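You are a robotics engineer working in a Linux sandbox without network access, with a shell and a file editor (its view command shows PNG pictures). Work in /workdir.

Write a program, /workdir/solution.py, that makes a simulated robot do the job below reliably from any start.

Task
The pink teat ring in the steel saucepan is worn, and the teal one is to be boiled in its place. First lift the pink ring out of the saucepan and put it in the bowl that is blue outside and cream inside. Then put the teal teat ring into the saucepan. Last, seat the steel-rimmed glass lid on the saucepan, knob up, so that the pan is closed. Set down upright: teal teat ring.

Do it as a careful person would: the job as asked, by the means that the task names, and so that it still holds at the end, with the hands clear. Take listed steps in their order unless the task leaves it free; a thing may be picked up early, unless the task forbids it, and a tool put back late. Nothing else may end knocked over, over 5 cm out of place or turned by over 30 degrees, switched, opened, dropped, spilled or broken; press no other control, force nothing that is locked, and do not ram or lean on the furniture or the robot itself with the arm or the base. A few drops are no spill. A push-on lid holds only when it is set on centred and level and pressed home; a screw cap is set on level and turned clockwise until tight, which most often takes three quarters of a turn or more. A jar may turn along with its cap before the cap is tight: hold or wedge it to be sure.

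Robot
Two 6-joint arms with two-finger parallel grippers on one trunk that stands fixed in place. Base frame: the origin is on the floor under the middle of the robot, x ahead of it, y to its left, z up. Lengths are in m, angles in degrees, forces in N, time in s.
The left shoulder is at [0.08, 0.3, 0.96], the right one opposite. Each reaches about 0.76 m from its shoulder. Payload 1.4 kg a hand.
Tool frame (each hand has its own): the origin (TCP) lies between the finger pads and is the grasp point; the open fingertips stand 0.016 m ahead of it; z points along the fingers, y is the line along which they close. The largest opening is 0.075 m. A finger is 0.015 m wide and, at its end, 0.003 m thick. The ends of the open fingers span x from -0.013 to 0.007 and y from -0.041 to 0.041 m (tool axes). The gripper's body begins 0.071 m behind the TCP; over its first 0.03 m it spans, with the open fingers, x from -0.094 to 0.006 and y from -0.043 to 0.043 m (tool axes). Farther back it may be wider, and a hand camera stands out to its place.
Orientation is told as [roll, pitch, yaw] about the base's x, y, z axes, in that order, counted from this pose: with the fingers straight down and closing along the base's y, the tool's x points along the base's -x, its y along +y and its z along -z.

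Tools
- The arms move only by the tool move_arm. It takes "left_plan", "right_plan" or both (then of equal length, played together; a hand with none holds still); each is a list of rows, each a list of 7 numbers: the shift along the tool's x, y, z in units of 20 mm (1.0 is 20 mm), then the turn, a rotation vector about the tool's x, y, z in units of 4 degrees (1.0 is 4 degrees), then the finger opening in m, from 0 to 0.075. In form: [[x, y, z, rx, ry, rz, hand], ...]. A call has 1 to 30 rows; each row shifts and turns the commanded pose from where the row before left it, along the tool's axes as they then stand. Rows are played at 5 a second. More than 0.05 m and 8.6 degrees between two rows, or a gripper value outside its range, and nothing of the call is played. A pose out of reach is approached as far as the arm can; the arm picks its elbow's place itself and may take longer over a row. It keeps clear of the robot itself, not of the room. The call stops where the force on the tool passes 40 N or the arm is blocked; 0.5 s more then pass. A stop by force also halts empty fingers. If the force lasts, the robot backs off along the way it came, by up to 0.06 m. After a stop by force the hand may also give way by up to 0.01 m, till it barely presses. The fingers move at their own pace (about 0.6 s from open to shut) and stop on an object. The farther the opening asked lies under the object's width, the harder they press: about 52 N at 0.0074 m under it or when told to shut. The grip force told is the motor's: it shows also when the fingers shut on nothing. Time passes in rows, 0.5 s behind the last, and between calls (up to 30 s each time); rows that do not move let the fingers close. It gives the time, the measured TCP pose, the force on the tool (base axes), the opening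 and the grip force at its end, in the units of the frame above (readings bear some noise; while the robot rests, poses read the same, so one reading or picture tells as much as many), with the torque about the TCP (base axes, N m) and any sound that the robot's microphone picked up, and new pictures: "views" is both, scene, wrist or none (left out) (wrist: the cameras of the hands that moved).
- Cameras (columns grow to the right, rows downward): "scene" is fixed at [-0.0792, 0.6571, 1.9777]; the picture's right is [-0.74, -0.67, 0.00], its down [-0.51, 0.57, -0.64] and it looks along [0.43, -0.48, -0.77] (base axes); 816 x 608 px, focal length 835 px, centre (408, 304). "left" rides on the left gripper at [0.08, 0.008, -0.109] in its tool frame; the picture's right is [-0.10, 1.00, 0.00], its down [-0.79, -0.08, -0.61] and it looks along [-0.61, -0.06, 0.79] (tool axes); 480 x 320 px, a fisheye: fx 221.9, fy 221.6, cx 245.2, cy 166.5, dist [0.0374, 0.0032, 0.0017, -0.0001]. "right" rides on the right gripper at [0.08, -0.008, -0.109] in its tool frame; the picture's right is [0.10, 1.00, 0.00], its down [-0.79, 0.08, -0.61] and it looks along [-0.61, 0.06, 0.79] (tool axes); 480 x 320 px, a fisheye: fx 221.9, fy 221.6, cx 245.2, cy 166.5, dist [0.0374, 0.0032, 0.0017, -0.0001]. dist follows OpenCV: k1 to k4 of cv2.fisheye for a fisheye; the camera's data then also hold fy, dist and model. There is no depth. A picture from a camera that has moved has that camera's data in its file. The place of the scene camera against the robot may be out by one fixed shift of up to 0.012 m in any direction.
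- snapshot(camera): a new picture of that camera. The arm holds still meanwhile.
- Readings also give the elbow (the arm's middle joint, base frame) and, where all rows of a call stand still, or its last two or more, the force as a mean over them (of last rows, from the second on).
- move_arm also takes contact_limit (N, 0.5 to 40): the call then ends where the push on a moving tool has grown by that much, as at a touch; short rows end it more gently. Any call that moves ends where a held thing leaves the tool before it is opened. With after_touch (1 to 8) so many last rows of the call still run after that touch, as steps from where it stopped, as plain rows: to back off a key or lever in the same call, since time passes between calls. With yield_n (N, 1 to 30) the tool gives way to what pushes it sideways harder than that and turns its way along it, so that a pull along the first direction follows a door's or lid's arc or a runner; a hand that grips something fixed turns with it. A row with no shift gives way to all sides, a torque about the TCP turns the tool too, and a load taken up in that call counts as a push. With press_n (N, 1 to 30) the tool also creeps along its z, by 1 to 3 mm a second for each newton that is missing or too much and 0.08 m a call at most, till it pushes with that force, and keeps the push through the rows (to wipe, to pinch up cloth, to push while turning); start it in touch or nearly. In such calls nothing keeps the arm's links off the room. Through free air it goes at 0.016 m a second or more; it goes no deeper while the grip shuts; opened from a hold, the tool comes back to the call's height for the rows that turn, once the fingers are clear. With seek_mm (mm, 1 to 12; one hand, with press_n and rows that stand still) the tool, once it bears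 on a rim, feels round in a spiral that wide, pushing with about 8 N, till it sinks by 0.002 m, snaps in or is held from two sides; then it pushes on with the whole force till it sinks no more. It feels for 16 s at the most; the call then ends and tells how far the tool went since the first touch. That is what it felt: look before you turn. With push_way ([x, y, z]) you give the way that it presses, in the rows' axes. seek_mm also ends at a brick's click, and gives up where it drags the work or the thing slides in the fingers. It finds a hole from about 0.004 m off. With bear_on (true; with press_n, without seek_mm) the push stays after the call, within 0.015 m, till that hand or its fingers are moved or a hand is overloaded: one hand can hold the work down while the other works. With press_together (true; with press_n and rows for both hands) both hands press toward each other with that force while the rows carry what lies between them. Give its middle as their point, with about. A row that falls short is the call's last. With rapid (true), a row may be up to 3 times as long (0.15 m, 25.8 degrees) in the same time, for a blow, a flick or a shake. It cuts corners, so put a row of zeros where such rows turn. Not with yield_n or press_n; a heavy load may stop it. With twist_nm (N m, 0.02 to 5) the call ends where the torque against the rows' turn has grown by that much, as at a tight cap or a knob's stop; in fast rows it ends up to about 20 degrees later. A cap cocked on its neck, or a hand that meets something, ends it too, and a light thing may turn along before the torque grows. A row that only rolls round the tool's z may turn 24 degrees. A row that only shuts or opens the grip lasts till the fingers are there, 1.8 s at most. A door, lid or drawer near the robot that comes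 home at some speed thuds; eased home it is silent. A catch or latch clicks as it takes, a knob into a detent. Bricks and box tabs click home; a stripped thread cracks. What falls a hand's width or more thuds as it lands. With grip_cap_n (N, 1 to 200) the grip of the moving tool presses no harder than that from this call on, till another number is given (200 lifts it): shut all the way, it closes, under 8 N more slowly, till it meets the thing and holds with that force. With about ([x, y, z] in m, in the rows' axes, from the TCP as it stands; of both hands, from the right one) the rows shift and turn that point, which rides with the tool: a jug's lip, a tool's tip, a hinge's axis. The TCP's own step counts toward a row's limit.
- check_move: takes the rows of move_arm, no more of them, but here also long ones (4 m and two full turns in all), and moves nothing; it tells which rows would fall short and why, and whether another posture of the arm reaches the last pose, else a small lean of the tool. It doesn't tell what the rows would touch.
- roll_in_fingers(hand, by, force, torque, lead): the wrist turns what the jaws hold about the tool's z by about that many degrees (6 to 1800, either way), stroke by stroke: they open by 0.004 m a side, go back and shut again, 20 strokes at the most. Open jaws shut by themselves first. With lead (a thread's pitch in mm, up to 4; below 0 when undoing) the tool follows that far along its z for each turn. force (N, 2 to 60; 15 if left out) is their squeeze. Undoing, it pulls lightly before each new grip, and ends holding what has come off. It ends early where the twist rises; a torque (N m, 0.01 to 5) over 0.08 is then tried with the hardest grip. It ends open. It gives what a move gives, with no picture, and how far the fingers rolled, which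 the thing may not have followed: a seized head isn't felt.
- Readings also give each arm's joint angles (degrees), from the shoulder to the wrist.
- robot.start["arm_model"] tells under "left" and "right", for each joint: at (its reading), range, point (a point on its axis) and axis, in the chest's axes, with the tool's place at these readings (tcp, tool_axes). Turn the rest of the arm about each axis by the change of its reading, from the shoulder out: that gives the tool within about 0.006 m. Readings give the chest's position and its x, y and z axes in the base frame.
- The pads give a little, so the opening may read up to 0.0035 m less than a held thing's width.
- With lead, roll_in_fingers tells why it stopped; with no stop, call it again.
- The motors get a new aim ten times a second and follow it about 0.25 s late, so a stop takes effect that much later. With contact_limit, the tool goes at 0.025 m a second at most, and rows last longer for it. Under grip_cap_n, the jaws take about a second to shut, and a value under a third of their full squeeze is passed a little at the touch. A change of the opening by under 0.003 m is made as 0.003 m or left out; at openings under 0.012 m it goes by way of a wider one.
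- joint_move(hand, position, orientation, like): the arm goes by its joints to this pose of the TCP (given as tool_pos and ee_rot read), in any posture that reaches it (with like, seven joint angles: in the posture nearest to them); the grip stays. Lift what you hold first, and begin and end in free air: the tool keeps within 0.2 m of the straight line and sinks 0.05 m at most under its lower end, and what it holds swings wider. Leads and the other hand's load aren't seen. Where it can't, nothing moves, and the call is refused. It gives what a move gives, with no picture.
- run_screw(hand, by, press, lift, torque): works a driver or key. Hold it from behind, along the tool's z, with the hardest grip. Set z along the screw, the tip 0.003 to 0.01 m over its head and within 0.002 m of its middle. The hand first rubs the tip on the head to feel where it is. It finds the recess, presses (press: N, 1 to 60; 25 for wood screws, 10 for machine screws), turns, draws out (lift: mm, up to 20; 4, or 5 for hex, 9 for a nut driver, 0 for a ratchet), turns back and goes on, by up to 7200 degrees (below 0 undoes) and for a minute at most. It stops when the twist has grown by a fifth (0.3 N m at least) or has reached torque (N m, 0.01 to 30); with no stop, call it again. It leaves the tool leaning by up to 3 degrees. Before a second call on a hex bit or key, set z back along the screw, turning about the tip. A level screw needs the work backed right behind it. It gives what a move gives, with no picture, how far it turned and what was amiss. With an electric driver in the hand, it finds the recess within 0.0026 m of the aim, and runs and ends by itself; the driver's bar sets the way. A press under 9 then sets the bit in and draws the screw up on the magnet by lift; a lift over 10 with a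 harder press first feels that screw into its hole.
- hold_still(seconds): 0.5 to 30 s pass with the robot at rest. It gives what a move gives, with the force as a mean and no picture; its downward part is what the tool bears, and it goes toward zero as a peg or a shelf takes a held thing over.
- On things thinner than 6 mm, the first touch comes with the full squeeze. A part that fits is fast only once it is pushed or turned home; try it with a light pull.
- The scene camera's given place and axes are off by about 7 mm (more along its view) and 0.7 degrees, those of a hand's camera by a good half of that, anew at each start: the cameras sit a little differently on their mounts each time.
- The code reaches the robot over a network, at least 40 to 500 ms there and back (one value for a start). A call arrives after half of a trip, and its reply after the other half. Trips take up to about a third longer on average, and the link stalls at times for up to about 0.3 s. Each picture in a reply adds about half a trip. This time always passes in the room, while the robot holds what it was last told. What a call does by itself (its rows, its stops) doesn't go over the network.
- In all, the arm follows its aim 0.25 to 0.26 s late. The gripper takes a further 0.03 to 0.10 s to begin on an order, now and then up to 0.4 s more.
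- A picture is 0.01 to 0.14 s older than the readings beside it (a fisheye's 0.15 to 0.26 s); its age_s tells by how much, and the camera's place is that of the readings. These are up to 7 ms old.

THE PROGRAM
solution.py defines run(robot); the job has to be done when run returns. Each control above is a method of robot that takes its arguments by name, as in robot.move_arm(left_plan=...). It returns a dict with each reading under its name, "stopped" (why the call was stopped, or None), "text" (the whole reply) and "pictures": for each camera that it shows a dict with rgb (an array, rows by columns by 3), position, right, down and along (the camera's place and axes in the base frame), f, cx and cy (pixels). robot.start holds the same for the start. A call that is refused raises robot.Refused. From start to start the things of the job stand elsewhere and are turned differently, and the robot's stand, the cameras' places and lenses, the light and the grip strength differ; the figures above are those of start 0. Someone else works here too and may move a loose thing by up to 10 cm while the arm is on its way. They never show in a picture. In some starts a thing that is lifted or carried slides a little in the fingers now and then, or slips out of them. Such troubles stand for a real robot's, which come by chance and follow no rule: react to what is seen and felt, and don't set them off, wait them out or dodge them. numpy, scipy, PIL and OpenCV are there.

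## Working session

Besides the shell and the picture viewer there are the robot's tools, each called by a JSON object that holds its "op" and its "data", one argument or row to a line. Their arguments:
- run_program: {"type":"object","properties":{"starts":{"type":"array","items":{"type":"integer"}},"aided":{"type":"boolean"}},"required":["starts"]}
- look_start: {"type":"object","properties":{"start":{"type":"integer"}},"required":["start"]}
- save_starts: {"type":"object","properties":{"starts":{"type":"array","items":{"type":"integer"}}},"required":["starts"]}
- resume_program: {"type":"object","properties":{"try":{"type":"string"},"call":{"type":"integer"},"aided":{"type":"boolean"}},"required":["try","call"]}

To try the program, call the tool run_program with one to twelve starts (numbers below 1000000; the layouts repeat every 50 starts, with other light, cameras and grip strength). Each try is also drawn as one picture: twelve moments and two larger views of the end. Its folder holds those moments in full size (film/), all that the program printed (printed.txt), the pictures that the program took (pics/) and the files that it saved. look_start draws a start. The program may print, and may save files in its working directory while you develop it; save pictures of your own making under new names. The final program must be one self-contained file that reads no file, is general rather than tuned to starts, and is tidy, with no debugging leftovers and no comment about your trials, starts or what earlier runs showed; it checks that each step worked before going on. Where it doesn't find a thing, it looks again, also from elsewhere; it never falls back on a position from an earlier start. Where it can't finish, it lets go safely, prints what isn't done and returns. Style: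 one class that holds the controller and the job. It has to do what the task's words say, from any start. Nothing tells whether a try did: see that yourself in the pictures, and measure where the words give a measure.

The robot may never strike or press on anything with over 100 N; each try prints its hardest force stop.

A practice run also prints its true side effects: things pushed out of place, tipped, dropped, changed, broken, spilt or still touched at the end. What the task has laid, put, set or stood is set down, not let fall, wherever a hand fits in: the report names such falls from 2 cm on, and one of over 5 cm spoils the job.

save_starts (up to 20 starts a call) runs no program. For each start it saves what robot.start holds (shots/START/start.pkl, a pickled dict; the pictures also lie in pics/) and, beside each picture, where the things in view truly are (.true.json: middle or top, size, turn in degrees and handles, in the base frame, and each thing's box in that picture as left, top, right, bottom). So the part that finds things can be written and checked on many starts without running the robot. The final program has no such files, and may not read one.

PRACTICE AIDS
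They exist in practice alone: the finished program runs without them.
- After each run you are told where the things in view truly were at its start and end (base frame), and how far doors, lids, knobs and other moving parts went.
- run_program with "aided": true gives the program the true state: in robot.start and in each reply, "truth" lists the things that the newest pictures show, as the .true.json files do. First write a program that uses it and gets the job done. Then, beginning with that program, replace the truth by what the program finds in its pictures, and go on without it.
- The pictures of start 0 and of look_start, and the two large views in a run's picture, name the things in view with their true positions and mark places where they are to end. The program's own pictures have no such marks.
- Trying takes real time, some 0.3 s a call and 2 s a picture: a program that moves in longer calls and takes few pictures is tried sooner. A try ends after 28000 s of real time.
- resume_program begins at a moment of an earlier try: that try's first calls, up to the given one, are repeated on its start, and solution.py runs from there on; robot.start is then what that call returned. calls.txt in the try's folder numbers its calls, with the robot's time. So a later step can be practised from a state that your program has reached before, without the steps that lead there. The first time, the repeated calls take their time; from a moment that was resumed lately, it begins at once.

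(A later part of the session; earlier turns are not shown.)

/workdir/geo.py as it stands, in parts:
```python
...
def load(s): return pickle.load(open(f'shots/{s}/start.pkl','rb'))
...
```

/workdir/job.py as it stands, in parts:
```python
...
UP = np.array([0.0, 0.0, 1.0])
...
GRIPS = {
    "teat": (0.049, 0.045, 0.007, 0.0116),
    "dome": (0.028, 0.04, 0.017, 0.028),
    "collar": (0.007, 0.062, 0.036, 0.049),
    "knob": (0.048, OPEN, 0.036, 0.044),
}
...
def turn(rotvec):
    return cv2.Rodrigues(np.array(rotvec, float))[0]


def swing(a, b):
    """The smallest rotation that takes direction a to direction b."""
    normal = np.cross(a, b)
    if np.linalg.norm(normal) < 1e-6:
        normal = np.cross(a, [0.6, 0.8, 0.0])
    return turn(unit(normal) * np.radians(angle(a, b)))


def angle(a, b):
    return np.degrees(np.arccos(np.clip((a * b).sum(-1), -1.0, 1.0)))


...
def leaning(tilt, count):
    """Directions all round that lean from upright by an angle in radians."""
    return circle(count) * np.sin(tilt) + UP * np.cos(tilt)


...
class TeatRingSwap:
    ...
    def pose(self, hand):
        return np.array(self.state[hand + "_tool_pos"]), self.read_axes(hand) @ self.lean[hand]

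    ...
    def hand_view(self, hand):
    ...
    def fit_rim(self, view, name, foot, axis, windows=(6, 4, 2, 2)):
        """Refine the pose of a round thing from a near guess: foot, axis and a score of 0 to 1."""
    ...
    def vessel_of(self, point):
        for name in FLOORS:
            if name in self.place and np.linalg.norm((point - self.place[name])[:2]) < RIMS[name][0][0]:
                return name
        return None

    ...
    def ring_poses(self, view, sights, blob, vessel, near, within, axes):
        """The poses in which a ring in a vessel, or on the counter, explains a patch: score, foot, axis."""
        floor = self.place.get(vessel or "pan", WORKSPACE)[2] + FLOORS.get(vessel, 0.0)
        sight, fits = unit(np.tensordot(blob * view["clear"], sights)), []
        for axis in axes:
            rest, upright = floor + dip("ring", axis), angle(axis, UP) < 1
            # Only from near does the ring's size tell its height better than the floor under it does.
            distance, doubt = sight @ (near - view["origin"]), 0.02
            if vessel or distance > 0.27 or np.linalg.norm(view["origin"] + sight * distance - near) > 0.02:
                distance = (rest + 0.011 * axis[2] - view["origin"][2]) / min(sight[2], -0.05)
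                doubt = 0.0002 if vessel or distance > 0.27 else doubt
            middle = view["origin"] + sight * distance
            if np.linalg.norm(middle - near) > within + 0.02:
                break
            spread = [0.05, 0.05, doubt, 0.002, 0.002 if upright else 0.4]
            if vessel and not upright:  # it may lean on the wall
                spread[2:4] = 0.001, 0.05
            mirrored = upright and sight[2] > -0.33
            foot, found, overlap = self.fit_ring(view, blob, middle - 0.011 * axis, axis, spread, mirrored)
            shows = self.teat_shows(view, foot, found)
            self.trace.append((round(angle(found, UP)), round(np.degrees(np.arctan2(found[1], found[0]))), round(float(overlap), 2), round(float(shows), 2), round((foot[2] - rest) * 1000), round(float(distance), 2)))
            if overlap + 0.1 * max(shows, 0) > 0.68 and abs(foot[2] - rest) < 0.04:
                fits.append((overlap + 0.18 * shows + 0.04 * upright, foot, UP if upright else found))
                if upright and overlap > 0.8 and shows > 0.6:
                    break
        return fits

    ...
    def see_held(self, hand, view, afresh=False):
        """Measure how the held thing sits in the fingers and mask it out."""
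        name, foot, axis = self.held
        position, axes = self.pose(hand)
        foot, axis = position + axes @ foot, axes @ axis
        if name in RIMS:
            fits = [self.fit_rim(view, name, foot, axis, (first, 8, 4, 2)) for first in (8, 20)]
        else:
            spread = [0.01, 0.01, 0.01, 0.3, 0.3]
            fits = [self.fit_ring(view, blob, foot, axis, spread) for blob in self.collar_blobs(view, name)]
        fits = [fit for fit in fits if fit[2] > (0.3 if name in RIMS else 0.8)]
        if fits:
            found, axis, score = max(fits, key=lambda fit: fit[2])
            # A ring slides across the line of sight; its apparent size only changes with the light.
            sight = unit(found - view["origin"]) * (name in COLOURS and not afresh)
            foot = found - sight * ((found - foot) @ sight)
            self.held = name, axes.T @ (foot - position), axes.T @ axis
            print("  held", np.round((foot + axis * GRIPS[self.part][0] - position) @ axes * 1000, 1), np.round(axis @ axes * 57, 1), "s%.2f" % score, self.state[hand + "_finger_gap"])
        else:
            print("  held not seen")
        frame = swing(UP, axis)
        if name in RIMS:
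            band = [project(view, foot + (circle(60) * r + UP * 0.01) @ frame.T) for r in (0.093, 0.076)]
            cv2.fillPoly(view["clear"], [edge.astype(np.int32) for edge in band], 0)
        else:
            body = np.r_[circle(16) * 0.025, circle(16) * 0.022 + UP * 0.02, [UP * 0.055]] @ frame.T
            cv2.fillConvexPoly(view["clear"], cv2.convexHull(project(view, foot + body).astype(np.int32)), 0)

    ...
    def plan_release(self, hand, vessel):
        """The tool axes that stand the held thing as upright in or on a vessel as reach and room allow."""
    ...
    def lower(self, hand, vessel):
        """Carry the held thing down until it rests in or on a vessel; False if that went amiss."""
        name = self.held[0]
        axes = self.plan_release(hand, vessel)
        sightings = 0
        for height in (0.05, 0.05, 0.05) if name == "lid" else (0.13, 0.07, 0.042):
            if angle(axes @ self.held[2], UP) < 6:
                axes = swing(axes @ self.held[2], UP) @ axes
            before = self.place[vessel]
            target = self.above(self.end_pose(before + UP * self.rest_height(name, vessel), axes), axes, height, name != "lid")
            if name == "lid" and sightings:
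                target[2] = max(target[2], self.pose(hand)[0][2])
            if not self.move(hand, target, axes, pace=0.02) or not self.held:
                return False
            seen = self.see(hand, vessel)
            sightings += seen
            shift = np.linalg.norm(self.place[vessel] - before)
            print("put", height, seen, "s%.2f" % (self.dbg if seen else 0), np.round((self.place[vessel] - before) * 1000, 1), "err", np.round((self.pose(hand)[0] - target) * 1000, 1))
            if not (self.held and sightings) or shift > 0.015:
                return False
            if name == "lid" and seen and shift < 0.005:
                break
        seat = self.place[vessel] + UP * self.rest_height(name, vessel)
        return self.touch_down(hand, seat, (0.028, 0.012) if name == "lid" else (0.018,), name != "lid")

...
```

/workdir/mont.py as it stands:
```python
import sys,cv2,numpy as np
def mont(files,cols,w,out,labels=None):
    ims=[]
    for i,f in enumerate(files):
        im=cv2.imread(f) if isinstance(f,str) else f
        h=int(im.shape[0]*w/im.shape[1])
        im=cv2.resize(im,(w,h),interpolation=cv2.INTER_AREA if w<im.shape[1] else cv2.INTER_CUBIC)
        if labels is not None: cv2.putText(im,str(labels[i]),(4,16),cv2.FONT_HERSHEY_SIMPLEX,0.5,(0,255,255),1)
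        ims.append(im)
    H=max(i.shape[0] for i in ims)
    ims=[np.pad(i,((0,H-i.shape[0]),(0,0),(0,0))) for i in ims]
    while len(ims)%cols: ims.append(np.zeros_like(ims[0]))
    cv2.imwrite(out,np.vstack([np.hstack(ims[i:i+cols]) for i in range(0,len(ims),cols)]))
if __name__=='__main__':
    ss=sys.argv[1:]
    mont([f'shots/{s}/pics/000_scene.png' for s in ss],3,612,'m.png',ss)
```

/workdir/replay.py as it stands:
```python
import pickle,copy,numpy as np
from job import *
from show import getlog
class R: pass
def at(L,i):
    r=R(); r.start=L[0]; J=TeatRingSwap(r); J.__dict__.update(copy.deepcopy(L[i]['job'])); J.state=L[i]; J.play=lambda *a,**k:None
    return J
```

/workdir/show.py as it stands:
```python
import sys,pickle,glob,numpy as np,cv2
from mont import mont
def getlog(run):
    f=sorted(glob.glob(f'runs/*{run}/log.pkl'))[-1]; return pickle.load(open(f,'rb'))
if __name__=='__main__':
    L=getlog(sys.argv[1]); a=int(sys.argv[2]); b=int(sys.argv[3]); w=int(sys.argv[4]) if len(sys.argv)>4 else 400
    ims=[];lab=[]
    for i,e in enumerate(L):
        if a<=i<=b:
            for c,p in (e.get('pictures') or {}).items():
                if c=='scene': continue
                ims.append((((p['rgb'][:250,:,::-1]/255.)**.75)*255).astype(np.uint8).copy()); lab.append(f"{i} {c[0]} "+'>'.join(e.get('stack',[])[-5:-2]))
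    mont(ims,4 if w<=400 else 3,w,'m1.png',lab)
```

View /workdir/m1.png

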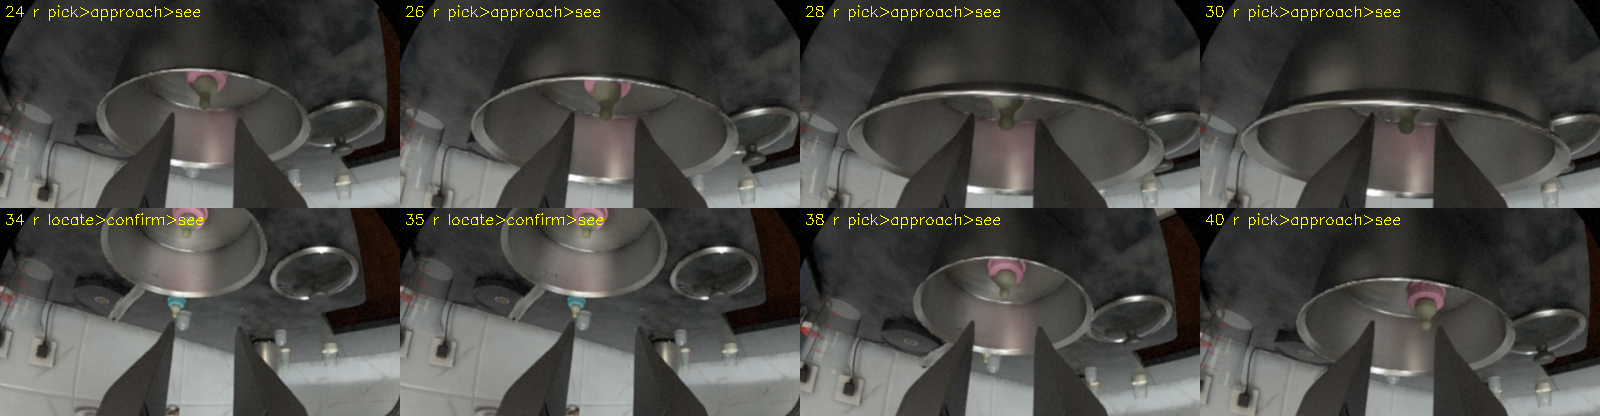

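```bash
cd /workdir && python - <<'E'
s=open('job.py').read()
a="            if overlap + 0.1 * max(shows, 0) > 0.68 and abs(foot[2] - rest) < 0.04:"
assert a in s
s=s.replace(a,"            if overlap + 0.1 * max(shows, 0) > 0.68 and abs(foot[2] - rest) < 0.04 and vessel in (None, self.vessel_of(foot)):")
open('job.py','w').write(s)
E
python - <<'E'
from show import getlog
import numpy as np
L=getlog('028_start615')
for i,e in enumerate(L):
    if e.get('pictures') and 'close_pan' in (e.get('stack') or []): print(i,e.get('stack')[2:-2],[(np.round(t['centre'],3).tolist(),t['tilt']) for t in e.get('truth',[]) if t['name']=='saucepan lid'])
E
```

```text
89 ['transfer', 'locate', 'confirm', 'see'] [([0.434, 0.3, 0.879], 0)]
92 ['transfer', 'pick', 'approach', 'see'] [([0.434, 0.3, 0.879], 0)]
94 ['transfer', 'pick', 'approach', 'see'] [([0.434, 0.3, 0.879], 0)]
96 ['transfer', 'pick', 'approach', 'see'] [([0.434, 0.3, 0.879], 0)]
98 ['transfer', 'pick', 'approach', 'see'] [([0.434, 0.3, 0.879], 0)]
100 ['transfer', 'pick', 'approach', 'see'] [([0.434, 0.3, 0.879], 0)]
102 ['transfer', 'pick', 'holds_well'] [([0.434, 0.3, 0.879], 0)]
104 ['transfer', 'pick', 'holds_well'] [([0.424, 0.3, 0.99], 3)]
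106 ['transfer', 'put', 'lower', 'see'] [([0.505, -0.009, 1.014], 10)]
115 ['transfer', 'locate', 'confirm', 'see'] [([0.505, -0.012, 0.969], 5)]
116 ['transfer', 'locate', 'confirm', 'see'] [([0.505, -0.012, 0.969], 5)]
119 ['transfer', 'pick', 'approach', 'see'] [([0.505, -0.012, 0.969], 5)]
121 ['transfer', 'pick', 'approach', 'see'] [([0.505, -0.012, 0.969], 5)]
123 ['transfer', 'pick', 'approach', 'see'] [([0.505, -0.012, 0.969], 5)]
125 ['transfer', 'pick', 'approach', 'see'] [([0.505, -0.012, 0.969], 5)]
127 ['transfer', 'pick', 'holds_well'] [([0.505, -0.012, 0.969], 5)]
129 ['transfer', 'pick', 'holds_well'] [([0.498, -0.006, 0.99], 6)]
131 ['transfer', 'put', 'lower', 'see'] [([0.496, -0.02, 0.997], 1)]
139 ['transfer', 'locate', 'confirm', 'see'] [([0.5, -0.019, 0.965], 0)]
```

```bash
cd /workdir && python show.py 028_start615 102 106 520; python - <<'E'
from replay import *
L=getlog('028_start615'); J=at(L,106); v=J.hand_view('left')
name,foot,axis=J.held; p,A=J.pose('left'); foot,axis=p+A@foot,A@axis
print(foot,axis)
for w in (8,20): print(J.fit_rim(v,'lid',foot,axis,(w,8,4,2)))
knob=foot+axis*.048
for ax in (0,1,2):
  for a in (-20,-10,10,20):
    T=turn(A[:,ax]*np.radians(a)); f,x,s=J.fit_rim(v,'lid',knob+T@(foot-knob),T@axis,(12,8,4,2)); print(ax,a,np.round(f,3),np.round(x,2),round(s,2))
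E
```

```text
[ 0.50678855 -0.00757002  0.99189287] [-0.01554047 -0.03312525  0.99933038]
(array([ 0.50352652, -0.0040185 ,  0.99606302]), array([-0.02144405, -0.0490246 ,  0.99856734]), np.float64(0.27756798202014854))
(array([ 0.51145723, -0.00320834,  0.99120098]), array([-0.06132531, -0.03058153,  0.99764923]), np.float64(0.2480694691784169))
0 -20 [0.507 0.006 0.994] [-0.04 -0.3   0.95] 0.19
0 -10 [ 0.511 -0.002  0.985] [-0.09 -0.12  0.99] 0.7
0 10 [ 0.503 -0.007  0.994] [0.1  0.08 0.99] 0.12
0 20 [ 0.499 -0.016  0.994] [0.15 0.15 0.98] 0.03
1 -20 [ 0.523 -0.015  0.99 ] [-0.23  0.17  0.96] 0.11
1 -10 [ 0.517 -0.009  0.992] [-0.18  0.1   0.98] 0.06
1 10 [ 0.499 -0.003  0.992] [ 0.09 -0.14  0.99] 0.11
1 20 [ 0.488 -0.002  0.996] [ 0.25 -0.2   0.95] 0.06
2 -20 [ 0.502 -0.015  0.99 ] [0.07 0.13 0.99] 0.04
2 -10 [ 0.501 -0.007  0.994] [0.09 0.07 0.99] 0.11
2 10 [ 0.511 -0.002  0.985] [-0.09 -0.12  0.99] 0.71
2 20 [0.51  0.    0.992] [-0.11 -0.19  0.98] 0.21
```

View /workdir/m1.png

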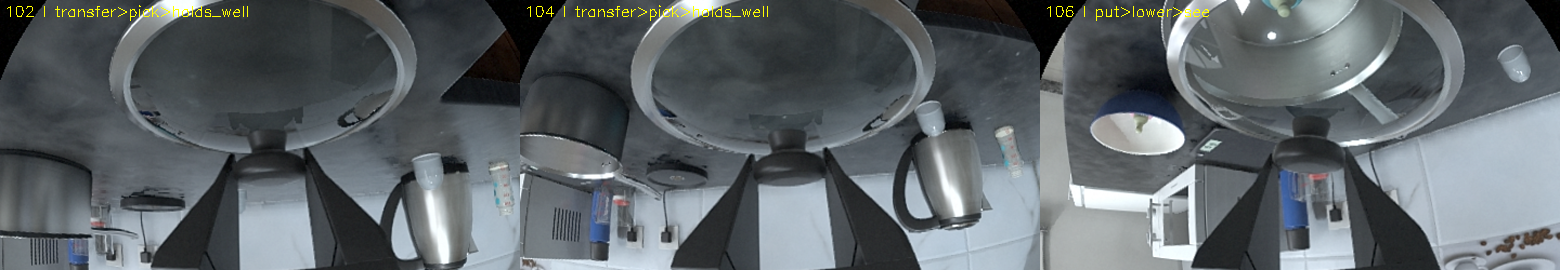

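```bash
cd /workdir && python - <<'E'
s=open('job.py').read()
def rep(a,b,n=1):
    global s
    assert s.count(a)==n,(a,s.count(a))
    s=s.replace(a,b)
rep('''            fits = [self.fit_rim(view, name, foot, axis, (first, 8, 4, 2)) for first in (8, 20)]
''','''            fits = [self.fit_rim(view, name, foot, axis, (first, 8, 4, 2)) for first in (8, 20)]
            if max(score for _, _, score in fits) < 0.45:  # it may have tipped about its knob
                for tipped in np.r_[leaning(0.16, 8), leaning(0.32, 14)] @ swing(UP, axis).T:
                    guess = foot + GRIPS["knob"][0] * (axis - tipped)
                    fits.append(self.fit_rim(view, name, guess, tipped, (12, 8, 4, 2)))
''')
rep('''        name = self.held[0]
        axes = self.plan_release(hand, vessel)
        sightings = 0
''','''        name, _, sitting = self.held
        axes = self.plan_release(hand, vessel)
        sightings = 0
''')
rep('''            if not (self.held and sightings) or shift > 0.015:
                return False
''','''            if not (self.held and sightings) or shift > 0.015 or name == "lid" and angle(self.held[2], sitting) > 4:
                return False
''')
open('job.py','w').write(s)
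E
cat > t_held.py <<'E'
from replay import *
import sys,glob,io,contextlib,time
from scipy.spatial.transform import Rotation as Rt
for d in sorted(sum([glob.glob(f'runs/{n}_*') for n in sys.argv[1:]],[])):
    L=pickle.load(open(d+'/log.pkl','rb'))
    for i,e in enumerate(L):
        st=e.get('stack') or []
        if e.get('pictures') and 'job' in e and e['job']['held'] and e['job']['held'][0]=='lid' and 'look' in st:
            J=at(L,i); h0=J.held; f=io.StringIO(); t=time.time()
            with contextlib.redirect_stdout(f): J.see_held('left',J.hand_view('left'))
            s=f.getvalue(); t=time.time()-t
            tr=[x['tilt'] for x in e.get('truth',[]) if x['name']=='saucepan lid']
            if 'not' in s or float(s.split(' s')[1].split()[0])<.5 or angle(h0[2],J.held[2])>3: print(d[5:],i,st[-4],s.strip(),'turned %.1f'%angle(h0[2],J.held[2]),'tilt %.1f'%angle(J.pose('left')[1]@J.held[2],UP),tr,'%.1fs'%t)
E
python t_held.py 020 022 027 028; cat t_slip.py; python t_slip.py 15
```

```text
020_start320 100 pick held [3.  0.2 7.6] [-39.6  -0.6 -41. ] s0.43 0.0401 turned 0.2 tilt 0.2 [0] 0.7s
020_start326 98 pick held [-0.8  0.   7.9] [-39.   -0.5 -41.5] s0.49 0.0403 turned 0.1 tilt 0.1 [0] 0.0s
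020_start341 108 pick held [1.5 0.4 9.6] [-29.6  -5.  -48.4] s0.68 0.0399 turned 4.4 tilt 4.5 [5] 0.0s
022_start387 97 pick held [3.6 0.2 8.9] [-41.6  -0.2 -39. ] s0.43 0.0401 turned 0.2 tilt 0.2 [0] 0.7s
022_start388 108 lower held [ 2.3 -0.6 10.2] [-32.3   7.2 -46.4] s0.67 0.0395 turned 6.9 tilt 4.8 [4] 0.1s
022_start437 104 lower held [ 5.3 -0.4 11.4] [-40.6   5.9 -39.5] s0.64 0.0398 turned 5.5 tilt 3.4 [3] 0.1s
022_start550 136 pick held [4.9 0.4 8.1] [-35.3  -0.5 -44.7] s0.49 0.0403 turned 0.1 tilt 0.1 [0] 0.1s
027_start607 113 pick held [ 2.3 -0.1  7. ] [-43.6   1.  -36.8] s0.46 0.04 turned 0.1 tilt 0.1 [0] 0.0s
027_start608 104 pick held [5.1 0.1 7. ] [-39.6   0.1 -41. ] s0.43 0.0403 turned 0.2 tilt 0.2 [0] 0.7s
027_start612 114 pick held [-3.4 -0.2  7.4] [-36.   -0.2 -44.2] s0.45 0.0403 turned 0.1 tilt 0.1 [0] 0.7s
027_start612 116 pick held [-3.5 -0.1  7. ] [-35.2   0.  -44.8] s0.47 0.0403 turned 1.1 tilt 3.3 [4] 0.7s
027_start612 118 lower held [-3.6  0.1  7. ] [-35.    0.2 -45. ] s0.42 0.0403 turned 0.2 tilt 1.2 [2] 0.7s
028_start613 102 pick held [2.7 0.1 6.8] [-39.7  -0.9 -40.9] s0.49 0.0399 turned 0.7 tilt 0.7 [0] 0.7s
028_start613 104 pick held [ 3.  -0.1  7.1] [-40.   -1.1 -40.6] s0.49 0.0399 turned 0.2 tilt 4.1 [4] 0.1s
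028_start615 106 lower held [ 5.3  0.7 13. ] [-36.   -7.1 -43.6] s0.72 0.0395 turned 6.9 tilt 8.9 [10] 0.7s
028_start616 104 pick held [ 2.3 -0.1  5.8] [-36.8   0.6 -43.5] s0.39 0.0403 turned 0.2 tilt 0.2 [0] 0.8s
028_start617 101 pick held [4.8 0.4 7.9] [-43.2  -1.  -37.2] s0.40 0.0401 turned 0.0 tilt 0.0 [0] 0.7s
028_start617 103 pick held [6.7 0.7 9.4] [-42.2  -4.7 -38. ] s0.53 0.0398 turned 3.8 tilt 4.8 [5] 0.1s
028_start617 105 lower held [ 7.5  0.9 10.4] [-42.   -8.4 -37.6] s0.54 0.0394 turned 3.8 tilt 5.9 [6] 0.1s
028_start618 114 lower held [ 5.4  0.5 13.5] [-32.8  -6.2 -46.2] s0.68 0.0398 turned 5.7 tilt 7.2 [8] 0.1s
028_start619 100 pick held [-1.3 -0.6  8.5] [-33.8   0.4 -45.9] s0.47 0.0403 turned 0.6 tilt 0.6 [0] 0.1s
028_start620 98 pick held [-0.7  0.   8.9] [-39.   -0.7 -41.5] s0.43 0.0403 turned 0.1 tilt 0.1 [0] 0.7s
028_start620 102 lower held [-0.9  0.   8.7] [-38.1  -0.5 -42.4] s0.49 0.0403 turned 0.0 tilt 2.0 [2] 0.1s
028_start621 99 pick held [ 3.4 -0.4  6.9] [-37.   -0.6 -43.3] s0.44 0.0402 turned 0.5 tilt 0.5 [0] 0.7s
import glob,pickle,sys,numpy as np
for d in sorted(glob.glob('runs/0*_start*')):
    if int(d[5:8])<int(sys.argv[1]): continue
    try: L=pickle.load(open(d+'/log.pkl','rb'))
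    except Exception: continue
    t0=None
    for i,e in enumerate(L):
        if not i or 'job' not in e: continue
        H=e['job'].get('held'); k=[a for a in e['args'] if a.endswith('_plan')]
        if not k: continue
        h=k[0][:-5]
        if 'set_grip' in e['stack'] and e['args'][k[0]][-1][-1]==0: t0=(e['time'],np.array(e[h+'_tool_pos']),e[h+'_finger_gap'])
        if H and 'left the tool' in str(e['stopped']) and 'forced' not in e['stopped'] and t0:
            print(d[5:],i,H[0],'>'.join(e['stack'][-4:-2]),'dt %.1f'%(e['time']-t0[0]),'moved',np.round((np.array(e[h+'_tool_pos'])-t0[1])*1000),'gap',t0[2],L[i-1][h+'_finger_gap'],e[h+'_finger_gap'],L[min(i+1,len(L)-1)][h+'_finger_gap'])
016_start209 69 teal confirm>go_and_face dt 7.4 moved [-226.  -85.  147.] gap 0.0212 0.0212 0.0 0.0
016_start213 102 lid pick>lift dt 3.2 moved [-43.  -5.  83.] gap 0.04 0.04 0.0 0.0
018_start213 103 lid pick>lift dt 2.9 moved [-49.  -5.  95.] gap 0.04 0.04 0.0 0.075
018_start320 47 pink pick>lift dt 2.0 moved [-12. -11.  28.] gap 0.0175 0.0175 0.0103 0.0452
018_start326 98 lid pick>lift dt 2.4 moved [-51.  10. 107.] gap 0.0403 0.0403 0.0106 0.0746
018_start326 114 lid pick>lift dt 2.1 moved [-35.   6.  69.] gap 0.0403 0.0403 0.0116 0.0749
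019_start320 37 pink put>lower dt 10.5 moved [ -98. -208.   78.] gap 0.0103 0.0101 0.0002 0.0002
019_start320 57 pink pick>lift dt 4.5 moved [ -0.   1. 146.] gap 0.045 0.045 0.0295 0.0114
019_start330 32 pink pick>lift dt 3.7 moved [-35. -23.  85.] gap 0.0124 0.0124 0.0 0.0
019_start335 31 pink pick>lift dt 3.2 moved [-19. -13.  36.] gap 0.0134 0.0134 0.009 0.009
019_start335 34 pink put>lower dt 8.1 moved [ -69. -186.  101.] gap 0.0134 0.009 0.0 0.0
021_start350 113 lid pick>lift dt 3.5 moved [-15.  -2.  87.] gap 0.04 0.04 0.0 0.0
021_start350 133 lid pick>lift dt 3.8 moved [ -3.  -2. 128.] gap 0.04 0.04 0.0 0.0
021_start350 153 lid pick>lift dt 4.0 moved [ -0.  -1. 105.] gap 0.04 0.04 0.0 0.0
022_start400 75 teal put>lower dt 14.5 moved [-283. -134.   52.] gap 0.0112 0.009 0.0 0.0
022_start500 115 lid pick>lift dt 3.4 moved [-12.   0.  70.] gap 0.04 0.04 0.0 0.0
026_start403 129 lid pick>lift dt 3.9 moved [ 1. -1. 71.] gap 0.0401 0.0401 0.0 0.0
026_start406 150 lid pick>lift dt 3.5 moved [-1.  0. 94.] gap 0.0401 0.0401 0.0069 0.0
028_start614 98 lid pick>lift dt 2.8 moved [  2.  -0. 108.] gap 0.0403 0.0403 0.0215 0.0
028_start614 117 lid pick>lift dt 3.7 moved [-2. -1. 96.] gap 0.0403 0.0403 0.0 0.0
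```

{"op": "run_program", "data": {
  "starts": [625,626,627,628,629,630,631,632,633,634,635,636],
  "aided": true
}}

```text
start 625: the program ran to its end; ended at 257 s after 159 calls; force stops 0; side effects: none; picture: runs/029_start625/film.png
truly, at the start (base frame, m): teat ring middle [0.5, -0.07, 0.881], turned -90.0 degrees; cereal bowl middle [0.497, -0.323, 0.884], turned -88.0 degrees; teat ring middle [0.691, 0.079, 0.876], turned 70.0 degrees; saucepan middle [0.583, -0.07, 0.899], turned 0.0 degrees; saucepan lid middle [0.424, 0.257, 0.879], turned -121.0 degrees; top drawer middle [0.549, 0.097, 0.706], slid to 0.0 (shut 0.0, open 0.38); kitchen scale tare button middle [0.632, -0.479, 0.869], slid to -0.0 (shut 0.0, open 0.002); teat cover middle [0.637, 0.483, 0.875], turned -90.0 degrees; kitchen scale middle [0.715, -0.42, 0.859], turned -87.0 degrees; pan cupboard left door middle [0.369, -0.386, 0.454], turned to 0.0 degrees (shut 0.0, open 100.0)
truly, at the end (base frame, m): teat ring middle [0.499, -0.324, 0.884], turned -121.0 degrees; cereal bowl middle [0.497, -0.323, 0.884], turned -88.0 degrees; teat ring middle [0.5, -0.072, 0.881], turned 50.0 degrees; saucepan middle [0.583, -0.07, 0.899], turned 0.0 degrees; saucepan lid middle [0.499, -0.07, 0.965], turned -156.0 degrees; teat cover middle [0.637, 0.483, 0.875], turned -90.0 degrees
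truly, parts that move: top drawer slides from 0 (shut) to 380 (open) mm: 0 at the start, 0 to 0 on the way, 0 at the end; kitchen scale tare button slides from 0 (shut) to 2 (open) mm: -0 at the start, -0 to -0 on the way, -0 at the end; pan cupboard left door turns from 0 (shut) to 100 (open) degrees: 0 at the start, 0 to 0 on the way, 0 at the end; kettle switch turns from 0 (shut) to 14 (open) degrees: 0 at the start, 0 to 0 on the way, 0 at the end

start 626: the program ran to its end; ended at 236 s after 141 calls; force stops 0; side effects: none; picture: runs/029_start626/film.png
truly, at the start (base frame, m): teat ring middle [0.5, -0.02, 0.881], turned -90.0 degrees; cereal bowl middle [0.502, -0.33, 0.884], turned -1.0 degrees; teat ring middle [0.661, 0.206, 0.876], turned -2.0 degrees; saucepan middle [0.583, -0.02, 0.899], turned 0.0 degrees; saucepan lid middle [0.412, 0.238, 0.879], turned -156.0 degrees; top drawer middle [0.549, 0.147, 0.706], slid to 0.0 (shut 0.0, open 0.38); kitchen scale tare button middle [0.632, -0.429, 0.869], slid to -0.0 (shut 0.0, open 0.002); teat cover middle [0.637, 0.533, 0.875], turned -90.0 degrees; kitchen scale middle [0.715, -0.37, 0.859], turned -87.0 degrees; pan cupboard left door middle [0.369, -0.336, 0.454], turned to 0.0 degrees (shut 0.0, open 100.0)
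truly, at the end (base frame, m): teat ring middle [0.505, -0.33, 0.884], turned -123.0 degrees; cereal bowl middle [0.502, -0.33, 0.884], turned -1.0 degrees; teat ring middle [0.499, -0.019, 0.881], turned -18.0 degrees; saucepan middle [0.583, -0.02, 0.899], turned 0.0 degrees; saucepan lid middle [0.501, -0.021, 0.966], turned 175.0 degrees; kitchen scale tare button middle [0.632, -0.429, 0.869], slid to -0.0 (shut 0.0, open 0.002)
truly, parts that move: top drawer slides from 0 (shut) to 380 (open) mm: 0 at the start, 0 to 0 on the way, 0 at the end; kitchen scale tare button slides from 0 (shut) to 2 (open) mm: -0 at the start, -0 to -0 on the way, -0 at the end; pan cupboard left door turns from 0 (shut) to 100 (open) degrees: 0 at the start, 0 to 0 on the way, 0 at the end; microwave door turns from 0 (shut) to 100 (open) degrees: 0 at the start, 0 to 0 on the way, 0 at the end; kitchen timer dial turns from 0 (shut) to 355 (open) degrees: 0 at the start, 0 to 0 on the way, 0 at the end; kettle switch turns from 0 (shut) to 14 (open) degrees: 0 at the start, 0 to 0 on the way, 0 at the end; kettle lid turns from 0 (shut) to 85 (open) degrees: -0 at the start, -0 to -0 on the way, -0 at the end; middle drawer slides from 0 (shut) to 380 (open) mm: 0 at the start, 0 to 0 on the way, 0 at the end

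start 627: the program ran to its end; ended at 183 s after 126 calls; force stops 0; side effects: none; picture: runs/029_start627/film.png
truly, at the start (base frame, m): teat ring middle [0.5, 0.03, 0.881], turned -90.0 degrees; cereal bowl middle [0.442, -0.202, 0.884], turned -151.0 degrees; teat ring middle [0.702, 0.186, 0.876], turned -41.0 degrees; saucepan middle [0.583, 0.03, 0.899], turned 0.0 degrees; saucepan lid middle [0.454, 0.336, 0.879], turned 110.0 degrees; top drawer middle [0.549, 0.197, 0.706], slid to 0.0 (shut 0.0, open 0.38); kitchen scale tare button middle [0.632, -0.379, 0.869], slid to -0.0 (shut 0.0, open 0.002); kitchen scale middle [0.715, -0.32, 0.859], turned -87.0 degrees; pan cupboard left door middle [0.369, -0.286, 0.454], turned to 0.0 degrees (shut 0.0, open 100.0); teat cover middle [0.637, 0.583, 0.875], turned -90.0 degrees
truly, at the end (base frame, m): teat ring middle [0.444, -0.201, 0.884], turned -111.0 degrees; cereal bowl middle [0.442, -0.202, 0.884], turned -151.0 degrees; teat ring middle [0.498, 0.033, 0.881], turned -58.0 degrees; saucepan middle [0.583, 0.03, 0.899], turned 0.0 degrees; saucepan lid middle [0.5, 0.029, 0.965], turned 71.0 degrees; kitchen scale tare button middle [0.632, -0.379, 0.869], slid to -0.0 (shut 0.0, open 0.002)
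truly, parts that move: top drawer slides from 0 (shut) to 380 (open) mm: 0 at the start, 0 to 0 on the way, 0 at the end; kitchen scale tare button slides from 0 (shut) to 2 (open) mm: -0 at the start, -0 to -0 on the way, -0 at the end; pan cupboard left door turns from 0 (shut) to 100 (open) degrees: 0 at the start, 0 to 0 on the way, 0 at the end; kettle switch turns from 0 (shut) to 14 (open) degrees: 0 at the start, 0 to 0 on the way, 0 at the end; middle drawer slides from 0 (shut) to 380 (open) mm: 0 at the start, 0 to 0 on the way, 0 at the end

start 628: the program ran to its end; ended at 172 s after 113 calls; force stops 0; side effects: none; picture: runs/029_start628/film.png
truly, at the start (base frame, m): teat ring middle [0.5, 0.03, 0.881], turned -90.0 degrees; cereal bowl middle [0.439, -0.171, 0.884], turned 106.0 degrees; teat ring middle [0.731, 0.245, 0.876], turned 12.0 degrees; saucepan middle [0.583, 0.03, 0.899], turned 0.0 degrees; saucepan lid middle [0.494, 0.375, 0.879], turned -154.0 degrees; top drawer middle [0.549, 0.197, 0.706], slid to 0.0 (shut 0.0, open 0.38); kitchen scale tare button middle [0.632, -0.379, 0.869], slid to -0.0 (shut 0.0, open 0.002); teat cover middle [0.637, 0.583, 0.875], turned -90.0 degrees; spare teat cover middle [0.8, 0.25, 0.875], turned -90.0 degrees; kitchen scale middle [0.715, -0.32, 0.859], turned -87.0 degrees; pan cupboard left door middle [0.369, -0.286, 0.454], turned to 0.0 degrees (shut 0.0, open 100.0); middle drawer middle [0.539, 0.197, 0.478], slid to 0.0 (shut 0.0, open 0.38)
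truly, at the end (base frame, m): teat ring middle [0.439, -0.17, 0.884], turned -109.0 degrees; cereal bowl middle [0.439, -0.171, 0.884], turned 106.0 degrees; teat ring middle [0.499, 0.034, 0.881], turned -14.0 degrees; saucepan middle [0.583, 0.03, 0.899], turned 0.0 degrees; saucepan lid middle [0.499, 0.03, 0.965], turned 164.0 degrees; kitchen scale tare button middle [0.632, -0.379, 0.869], slid to -0.0 (shut 0.0, open 0.002)
truly, parts that move: top drawer slides from 0 (shut) to 380 (open) mm: 0 at the start, 0 to 0 on the way, 0 at the end; kitchen scale tare button slides from 0 (shut) to 2 (open) mm: -0 at the start, -0 to -0 on the way, -0 at the end; pan cupboard left door turns from 0 (shut) to 100 (open) degrees: 0 at the start, 0 to 0 on the way, 0 at the end; middle drawer slides from 0 (shut) to 380 (open) mm: 0 at the start, 0 to 0 on the way, 0 at the end; kettle lid turns from 0 (shut) to 85 (open) degrees: -0 at the start, -0 to -0 on the way, -0 at the end; kettle switch turns from 0 (shut) to 14 (open) degrees: 0 at the start, 0 to 0 on the way, 0 at the end

start 629: the program ran to its end; ended at 186 s after 121 calls; force stops 0; side effects: none; picture: runs/029_start629/film.png
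truly, at the start (base frame, m): teat ring middle [0.5, 0.03, 0.881], turned -90.0 degrees; cereal bowl middle [0.489, -0.301, 0.884], turned -101.0 degrees; teat ring middle [0.715, 0.263, 0.876], turned -36.0 degrees; saucepan middle [0.583, 0.03, 0.899], turned 0.0 degrees; saucepan lid middle [0.411, 0.288, 0.879], turned -22.0 degrees; top drawer middle [0.549, 0.197, 0.706], slid to 0.0 (shut 0.0, open 0.38); kitchen scale tare button middle [0.632, -0.379, 0.869], slid to -0.0 (shut 0.0, open 0.002); kitchen scale middle [0.715, -0.32, 0.859], turned -87.0 degrees; teat cover middle [0.637, 0.583, 0.875], turned -90.0 degrees; pan cupboard left door middle [0.369, -0.286, 0.454], turned to 0.0 degrees (shut 0.0, open 100.0)
truly, at the end (base frame, m): teat ring middle [0.487, -0.302, 0.884], turned -128.0 degrees; cereal bowl middle [0.489, -0.301, 0.884], turned -101.0 degrees; teat ring middle [0.499, 0.035, 0.881], turned -74.0 degrees; saucepan middle [0.583, 0.03, 0.899], turned 0.0 degrees; saucepan lid middle [0.5, 0.029, 0.965], turned -53.0 degrees
truly, parts that move: top drawer slides from 0 (shut) to 380 (open) mm: 0 at the start, 0 to 0 on the way, 0 at the end; kitchen scale tare button slides from 0 (shut) to 2 (open) mm: -0 at the start, -0 to -0 on the way, -0 at the end; pan cupboard left door turns from 0 (shut) to 100 (open) degrees: 0 at the start, 0 to 0 on the way, 0 at the end; microwave door turns from 0 (shut) to 100 (open) degrees: 0 at the start, 0 to 0 on the way, 0 at the end; kettle switch turns from 0 (shut) to 14 (open) degrees: 0 at the start, 0 to 0 on the way, 0 at the end; kettle lid turns from 0 (shut) to 85 (open) degrees: -0 at the start, -0 to -0 on the way, -0 at the end

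start 630: the program ran to its end; ended at 182 s after 115 calls; force stops 0; side effects: none; picture: runs/029_start630/film.png
truly, at the start (base frame, m): teat ring middle [0.5, -0.02, 0.881], turned -90.0 degrees; cereal bowl middle [0.457, -0.247, 0.884], turned 174.0 degrees; teat ring middle [0.689, 0.163, 0.876], turned -134.0 degrees; saucepan middle [0.583, -0.02, 0.899], turned 0.0 degrees; saucepan lid middle [0.42, 0.214, 0.879], turned -2.0 degrees; top drawer middle [0.549, 0.147, 0.706], slid to 0.0 (shut 0.0, open 0.38); kitchen scale tare button middle [0.632, -0.429, 0.869], slid to -0.0 (shut 0.0, open 0.002); teat cover middle [0.637, 0.533, 0.875], turned -90.0 degrees; kitchen scale middle [0.715, -0.37, 0.859], turned -87.0 degrees; pan cupboard left door middle [0.369, -0.336, 0.454], turned to 0.0 degrees (shut 0.0, open 100.0)
truly, at the end (base frame, m): teat ring middle [0.458, -0.245, 0.884], turned -115.0 degrees; cereal bowl middle [0.457, -0.247, 0.884], turned 173.0 degrees; teat ring middle [0.502, -0.016, 0.881], turned -158.0 degrees; saucepan middle [0.583, -0.02, 0.899], turned 0.0 degrees; saucepan lid middle [0.501, -0.02, 0.965], turned -26.0 degrees; kitchen scale tare button middle [0.632, -0.429, 0.869], slid to -0.0 (shut 0.0, open 0.002)
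truly, parts that move: top drawer slides from 0 (shut) to 380 (open) mm: 0 at the start, 0 to 0 on the way, 0 at the end; kitchen scale tare button slides from 0 (shut) to 2 (open) mm: -0 at the start, -0 to -0 on the way, -0 at the end; pan cupboard left door turns from 0 (shut) to 100 (open) degrees: 0 at the start, 0 to 0 on the way, 0 at the end; kettle switch turns from 0 (shut) to 14 (open) degrees: 0 at the start, 0 to 0 on the way, 0 at the end; middle drawer slides from 0 (shut) to 380 (open) mm: 0 at the start, 0 to 0 on the way, 0 at the end

start 631: the program ran to its end; ended at 211 s after 126 calls; force stops 0; side effects: none; picture: runs/029_start631/film.png
truly, at the start (base frame, m): teat ring middle [0.55, 0.03, 0.881], turned -90.0 degrees; cereal bowl middle [0.511, -0.207, 0.884], turned -86.0 degrees; teat ring middle [0.655, 0.23, 0.876], turned -173.0 degrees; saucepan middle [0.633, 0.03, 0.899], turned 0.0 degrees; saucepan lid middle [0.47, 0.321, 0.879], turned -175.0 degrees; top drawer middle [0.599, 0.197, 0.706], slid to 0.0 (shut 0.0, open 0.38); kitchen scale tare button middle [0.682, -0.379, 0.869], slid to -0.0 (shut 0.0, open 0.002); teat cover middle [0.687, 0.583, 0.875], turned -90.0 degrees; pan cupboard left door middle [0.419, -0.286, 0.454], turned to 0.0 degrees (shut 0.0, open 100.0)
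truly, at the end (base frame, m): teat ring middle [0.514, -0.206, 0.884], turned -112.0 degrees; cereal bowl middle [0.511, -0.207, 0.884], turned -86.0 degrees; teat ring middle [0.549, 0.03, 0.881], turned 166.0 degrees; saucepan middle [0.633, 0.03, 0.899], turned 0.0 degrees; saucepan lid middle [0.551, 0.029, 0.966], turned 147.0 degrees
truly, parts that move: top drawer slides from 0 (shut) to 380 (open) mm: 0 at the start, 0 to 0 on the way, 0 at the end; kitchen scale tare button slides from 0 (shut) to 2 (open) mm: -0 at the start, -0 to -0 on the way, -0 at the end; pan cupboard left door turns from 0 (shut) to 100 (open) degrees: 0 at the start, 0 to 0 on the way, 0 at the end; kettle switch turns from 0 (shut) to 14 (open) degrees: 0 at the start, 0 to 0 on the way, 0 at the end; middle drawer slides from 0 (shut) to 380 (open) mm: 0 at the start, 0 to 0 on the way, 0 at the end; kettle lid turns from 0 (shut) to 85 (open) degrees: -0 at the start, -0 to -0 on the way, -0 at the end

start 632: the program ran to its end; ended at 172 s after 115 calls; force stops 0; side effects: none; picture: runs/029_start632/film.png
truly, at the start (base frame, m): teat ring middle [0.55, -0.02, 0.881], turned -90.0 degrees; cereal bowl middle [0.463, -0.23, 0.884], turned -85.0 degrees; teat ring middle [0.779, 0.182, 0.876], turned 128.0 degrees; saucepan middle [0.633, -0.02, 0.899], turned 0.0 degrees; saucepan lid middle [0.485, 0.287, 0.879], turned -94.0 degrees; top drawer middle [0.599, 0.147, 0.706], slid to 0.0 (shut 0.0, open 0.38); teat cover middle [0.687, 0.533, 0.875], turned -90.0 degrees; pan cupboard left door middle [0.419, -0.336, 0.454], turned to 0.0 degrees (shut 0.0, open 100.0)
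truly, at the end (base frame, m): teat ring middle [0.467, -0.228, 0.884], turned -110.0 degrees; cereal bowl middle [0.463, -0.23, 0.884], turned -85.0 degrees; teat ring middle [0.551, -0.018, 0.881], turned 109.0 degrees; saucepan middle [0.633, -0.02, 0.899], turned 0.0 degrees; saucepan lid middle [0.551, -0.021, 0.966], turned -126.0 degrees
truly, parts that move: top drawer slides from 0 (shut) to 380 (open) mm: 0 at the start, 0 to 0 on the way, 0 at the end; pan cupboard left door turns from 0 (shut) to 100 (open) degrees: 0 at the start, 0 to 0 on the way, 0 at the end; kitchen scale tare button slides from 0 (shut) to 2 (open) mm: -0 at the start, -0 to -0 on the way, -0 at the end; kettle switch turns from 0 (shut) to 14 (open) degrees: 0 at the start, 0 to 0 on the way, 0 at the end; kettle lid turns from 0 (shut) to 85 (open) degrees: -0 at the start, -0 to -0 on the way, -0 at the end

start 633: the program ran to its end; ended at 180 s after 120 calls; force stops 0; side effects: none; picture: runs/029_start633/film.png
truly, at the start (base frame, m): teat ring middle [0.5, 0.03, 0.881], turned -90.0 degrees; cereal bowl middle [0.403, -0.212, 0.884], turned 48.0 degrees; teat ring middle [0.678, 0.276, 0.876], turned -139.0 degrees; saucepan middle [0.583, 0.03, 0.899], turned 0.0 degrees; saucepan lid middle [0.504, 0.293, 0.879], turned -180.0 degrees; kitchen scale tare button middle [0.632, -0.379, 0.869], slid to -0.0 (shut 0.0, open 0.002); kitchen scale middle [0.715, -0.32, 0.859], turned -87.0 degrees; measuring jug middle [0.83, -0.197, 0.922], turned -90.0 degrees; teat cover middle [0.637, 0.583, 0.875], turned -90.0 degrees; microwave door middle [0.668, -0.634, 0.991], turned to 0.0 degrees (shut 0.0, open 100.0); spare teat cover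 middle [0.8, 0.25, 0.875], turned -90.0 degrees
truly, at the end (base frame, m): teat ring middle [0.405, -0.211, 0.884], turned -113.0 degrees; cereal bowl middle [0.403, -0.212, 0.884], turned 48.0 degrees; teat ring middle [0.498, 0.032, 0.881], turned 179.0 degrees; saucepan middle [0.583, 0.03, 0.899], turned 0.0 degrees; saucepan lid middle [0.5, 0.029, 0.965], turned 149.0 degrees; kitchen scale tare button middle [0.632, -0.379, 0.869], slid to -0.0 (shut 0.0, open 0.002)
truly, parts that move: kitchen scale tare button slides from 0 (shut) to 2 (open) mm: -0 at the start, -0 to -0 on the way, -0 at the end; microwave door turns from 0 (shut) to 100 (open) degrees: 0 at the start, 0 to 0 on the way, 0 at the end; top drawer slides from 0 (shut) to 380 (open) mm: 0 at the start, 0 to 0 on the way, 0 at the end; kettle switch turns from 0 (shut) to 14 (open) degrees: 0 at the start, 0 to 0 on the way, 0 at the end; kettle lid turns from 0 (shut) to 85 (open) degrees: -0 at the start, -0 to -0 on the way, -0 at the end; middle drawer slides from 0 (shut) to 380 (open) mm: 0 at the start, 0 to 0 on the way, 0 at the end

start 634: the program ran to its end; ended at 192 s after 136 calls; force stops 0; side effects: none; picture: runs/029_start634/film.png
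truly, at the start (base frame, m): teat ring middle [0.55, 0.03, 0.881], turned -90.0 degrees; cereal bowl middle [0.437, -0.182, 0.884], turned -167.0 degrees; teat ring middle [0.757, 0.166, 0.876], turned 146.0 degrees; saucepan middle [0.633, 0.03, 0.899], turned 0.0 degrees; saucepan lid middle [0.547, 0.318, 0.879], turned 1.0 degrees; top drawer middle [0.599, 0.197, 0.706], slid to 0.0 (shut 0.0, open 0.38); kitchen scale tare button middle [0.682, -0.379, 0.869], slid to -0.0 (shut 0.0, open 0.002); teat cover middle [0.687, 0.583, 0.875], turned -90.0 degrees; pan cupboard left door middle [0.419, -0.286, 0.454], turned to 0.0 degrees (shut 0.0, open 100.0)
truly, at the end (base frame, m): teat ring middle [0.441, -0.179, 0.884], turned -102.0 degrees; cereal bowl middle [0.437, -0.182, 0.884], turned -167.0 degrees; teat ring middle [0.548, 0.028, 0.881], turned 128.0 degrees; saucepan middle [0.633, 0.03, 0.899], turned 0.0 degrees; saucepan lid middle [0.55, 0.03, 0.965], turned -35.0 degrees
truly, parts that move: top drawer slides from 0 (shut) to 380 (open) mm: 0 at the start, 0 to 0 on the way, 0 at the end; kitchen scale tare button slides from 0 (shut) to 2 (open) mm: -0 at the start, -0 to -0 on the way, -0 at the end; pan cupboard left door turns from 0 (shut) to 100 (open) degrees: 0 at the start, 0 to 0 on the way, 0 at the end; kettle switch turns from 0 (shut) to 14 (open) degrees: 0 at the start, 0 to 0 on the way, 0 at the end; middle drawer slides from 0 (shut) to 380 (open) mm: 0 at the start, 0 to 0 on the way, 0 at the end; kettle lid turns from 0 (shut) to 85 (open) degrees: -0 at the start, -0 to -0 on the way, -0 at the end

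start 635: the program ran to its end; ended at 203 s after 138 calls; force stops 0; side effects: none; picture: runs/029_start635/film.png
truly, at the start (base frame, m): teat ring middle [0.5, -0.02, 0.881], turned -90.0 degrees; cereal bowl middle [0.453, -0.314, 0.884], turned -61.0 degrees; teat ring middle [0.727, 0.207, 0.876], turned -18.0 degrees; saucepan middle [0.583, -0.02, 0.899], turned 0.0 degrees; saucepan lid middle [0.469, 0.297, 0.879], turned 0.0 degrees; top drawer middle [0.549, 0.147, 0.706], slid to 0.0 (shut 0.0, open 0.38); teat cover middle [0.637, 0.533, 0.875], turned -90.0 degrees; kitchen scale tare button middle [0.632, -0.429, 0.869], slid to -0.0 (shut 0.0, open 0.002); spare teat cover middle [0.8, 0.2, 0.875], turned -90.0 degrees; kitchen scale middle [0.715, -0.37, 0.859], turned -87.0 degrees; pan cupboard left door middle [0.369, -0.336, 0.454], turned to 0.0 degrees (shut 0.0, open 100.0)
truly, at the end (base frame, m): teat ring middle [0.454, -0.314, 0.884], turned -125.0 degrees; cereal bowl middle [0.453, -0.314, 0.884], turned -61.0 degrees; teat ring middle [0.497, -0.02, 0.881], turned -25.0 degrees; saucepan middle [0.583, -0.02, 0.899], turned 0.0 degrees; saucepan lid middle [0.501, -0.02, 0.966], turned -36.0 degrees; kitchen scale tare button middle [0.632, -0.429, 0.869], slid to -0.0 (shut 0.0, open 0.002)
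truly, parts that move: top drawer slides from 0 (shut) to 380 (open) mm: 0 at the start, 0 to 0 on the way, 0 at the end; kitchen scale tare button slides from 0 (shut) to 2 (open) mm: -0 at the start, -0 to -0 on the way, -0 at the end; pan cupboard left door turns from 0 (shut) to 100 (open) degrees: 0 at the start, 0 to 0 on the way, 0 at the end; microwave door turns from 0 (shut) to 100 (open) degrees: 0 at the start, 0 to 0 on the way, 0 at the end; kettle switch turns from 0 (shut) to 14 (open) degrees: 0 at the start, 0 to 0 on the way, 0 at the end; kettle lid turns from 0 (shut) to 85 (open) degrees: -0 at the start, -0 to -0 on the way, -0 at the end

start 636: the program ran to its end; ended at 194 s after 109 calls; force stops 0; side effects: none; picture: runs/029_start636/film.png
truly, at the start (base frame, m): teat ring middle [0.5, 0.03, 0.881], turned -90.0 degrees; cereal bowl middle [0.435, -0.275, 0.884], turned 145.0 degrees; teat ring middle [0.695, 0.297, 0.876], turned 98.0 degrees; saucepan middle [0.583, 0.03, 0.899], turned 0.0 degrees; saucepan lid middle [0.538, 0.343, 0.879], turned 96.0 degrees; top drawer middle [0.549, 0.197, 0.706], slid to 0.0 (shut 0.0, open 0.38); teat cover middle [0.637, 0.583, 0.875], turned -90.0 degrees; spare teat cover middle [0.8, 0.25, 0.875], turned -90.0 degrees; kitchen scale middle [0.715, -0.32, 0.859], turned -87.0 degrees; pan cupboard left door middle [0.369, -0.286, 0.454], turned to 0.0 degrees (shut 0.0, open 100.0); middle drawer middle [0.539, 0.197, 0.478], slid to 0.0 (shut 0.0, open 0.38)
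truly, at the end (base frame, m): teat ring middle [0.437, -0.275, 0.884], turned -123.0 degrees; cereal bowl middle [0.435, -0.275, 0.884], turned 145.0 degrees; teat ring middle [0.495, 0.032, 0.881], turned 68.0 degrees; saucepan middle [0.583, 0.03, 0.899], turned 0.0 degrees; saucepan lid middle [0.501, 0.031, 0.966], turned 59.0 degrees
truly, parts that move: top drawer slides from 0 (shut) to 380 (open) mm: 0 at the start, 0 to 0 on the way, 0 at the end; pan cupboard left door turns from 0 (shut) to 100 (open) degrees: 0 at the start, 0 to 0 on the way, 0 at the end; middle drawer slides from 0 (shut) to 380 (open) mm: 0 at the start, 0 to 0 on the way, 0 at the end; kitchen scale tare button slides from 0 (shut) to 2 (open) mm: -0 at the start, -0 to -0 on the way, -0 at the end; microwave door turns from 0 (shut) to 100 (open) degrees: 0 at the start, 0 to 0 on the way, 0 at the end; kettle lid turns from 0 (shut) to 85 (open) degrees: -0 at the start, -0 to -0 on the way, -0 at the end; kettle switch turns from 0 (shut) to 14 (open) degrees: 0 at the start, 0 to 0 on the way, 0 at the end
```

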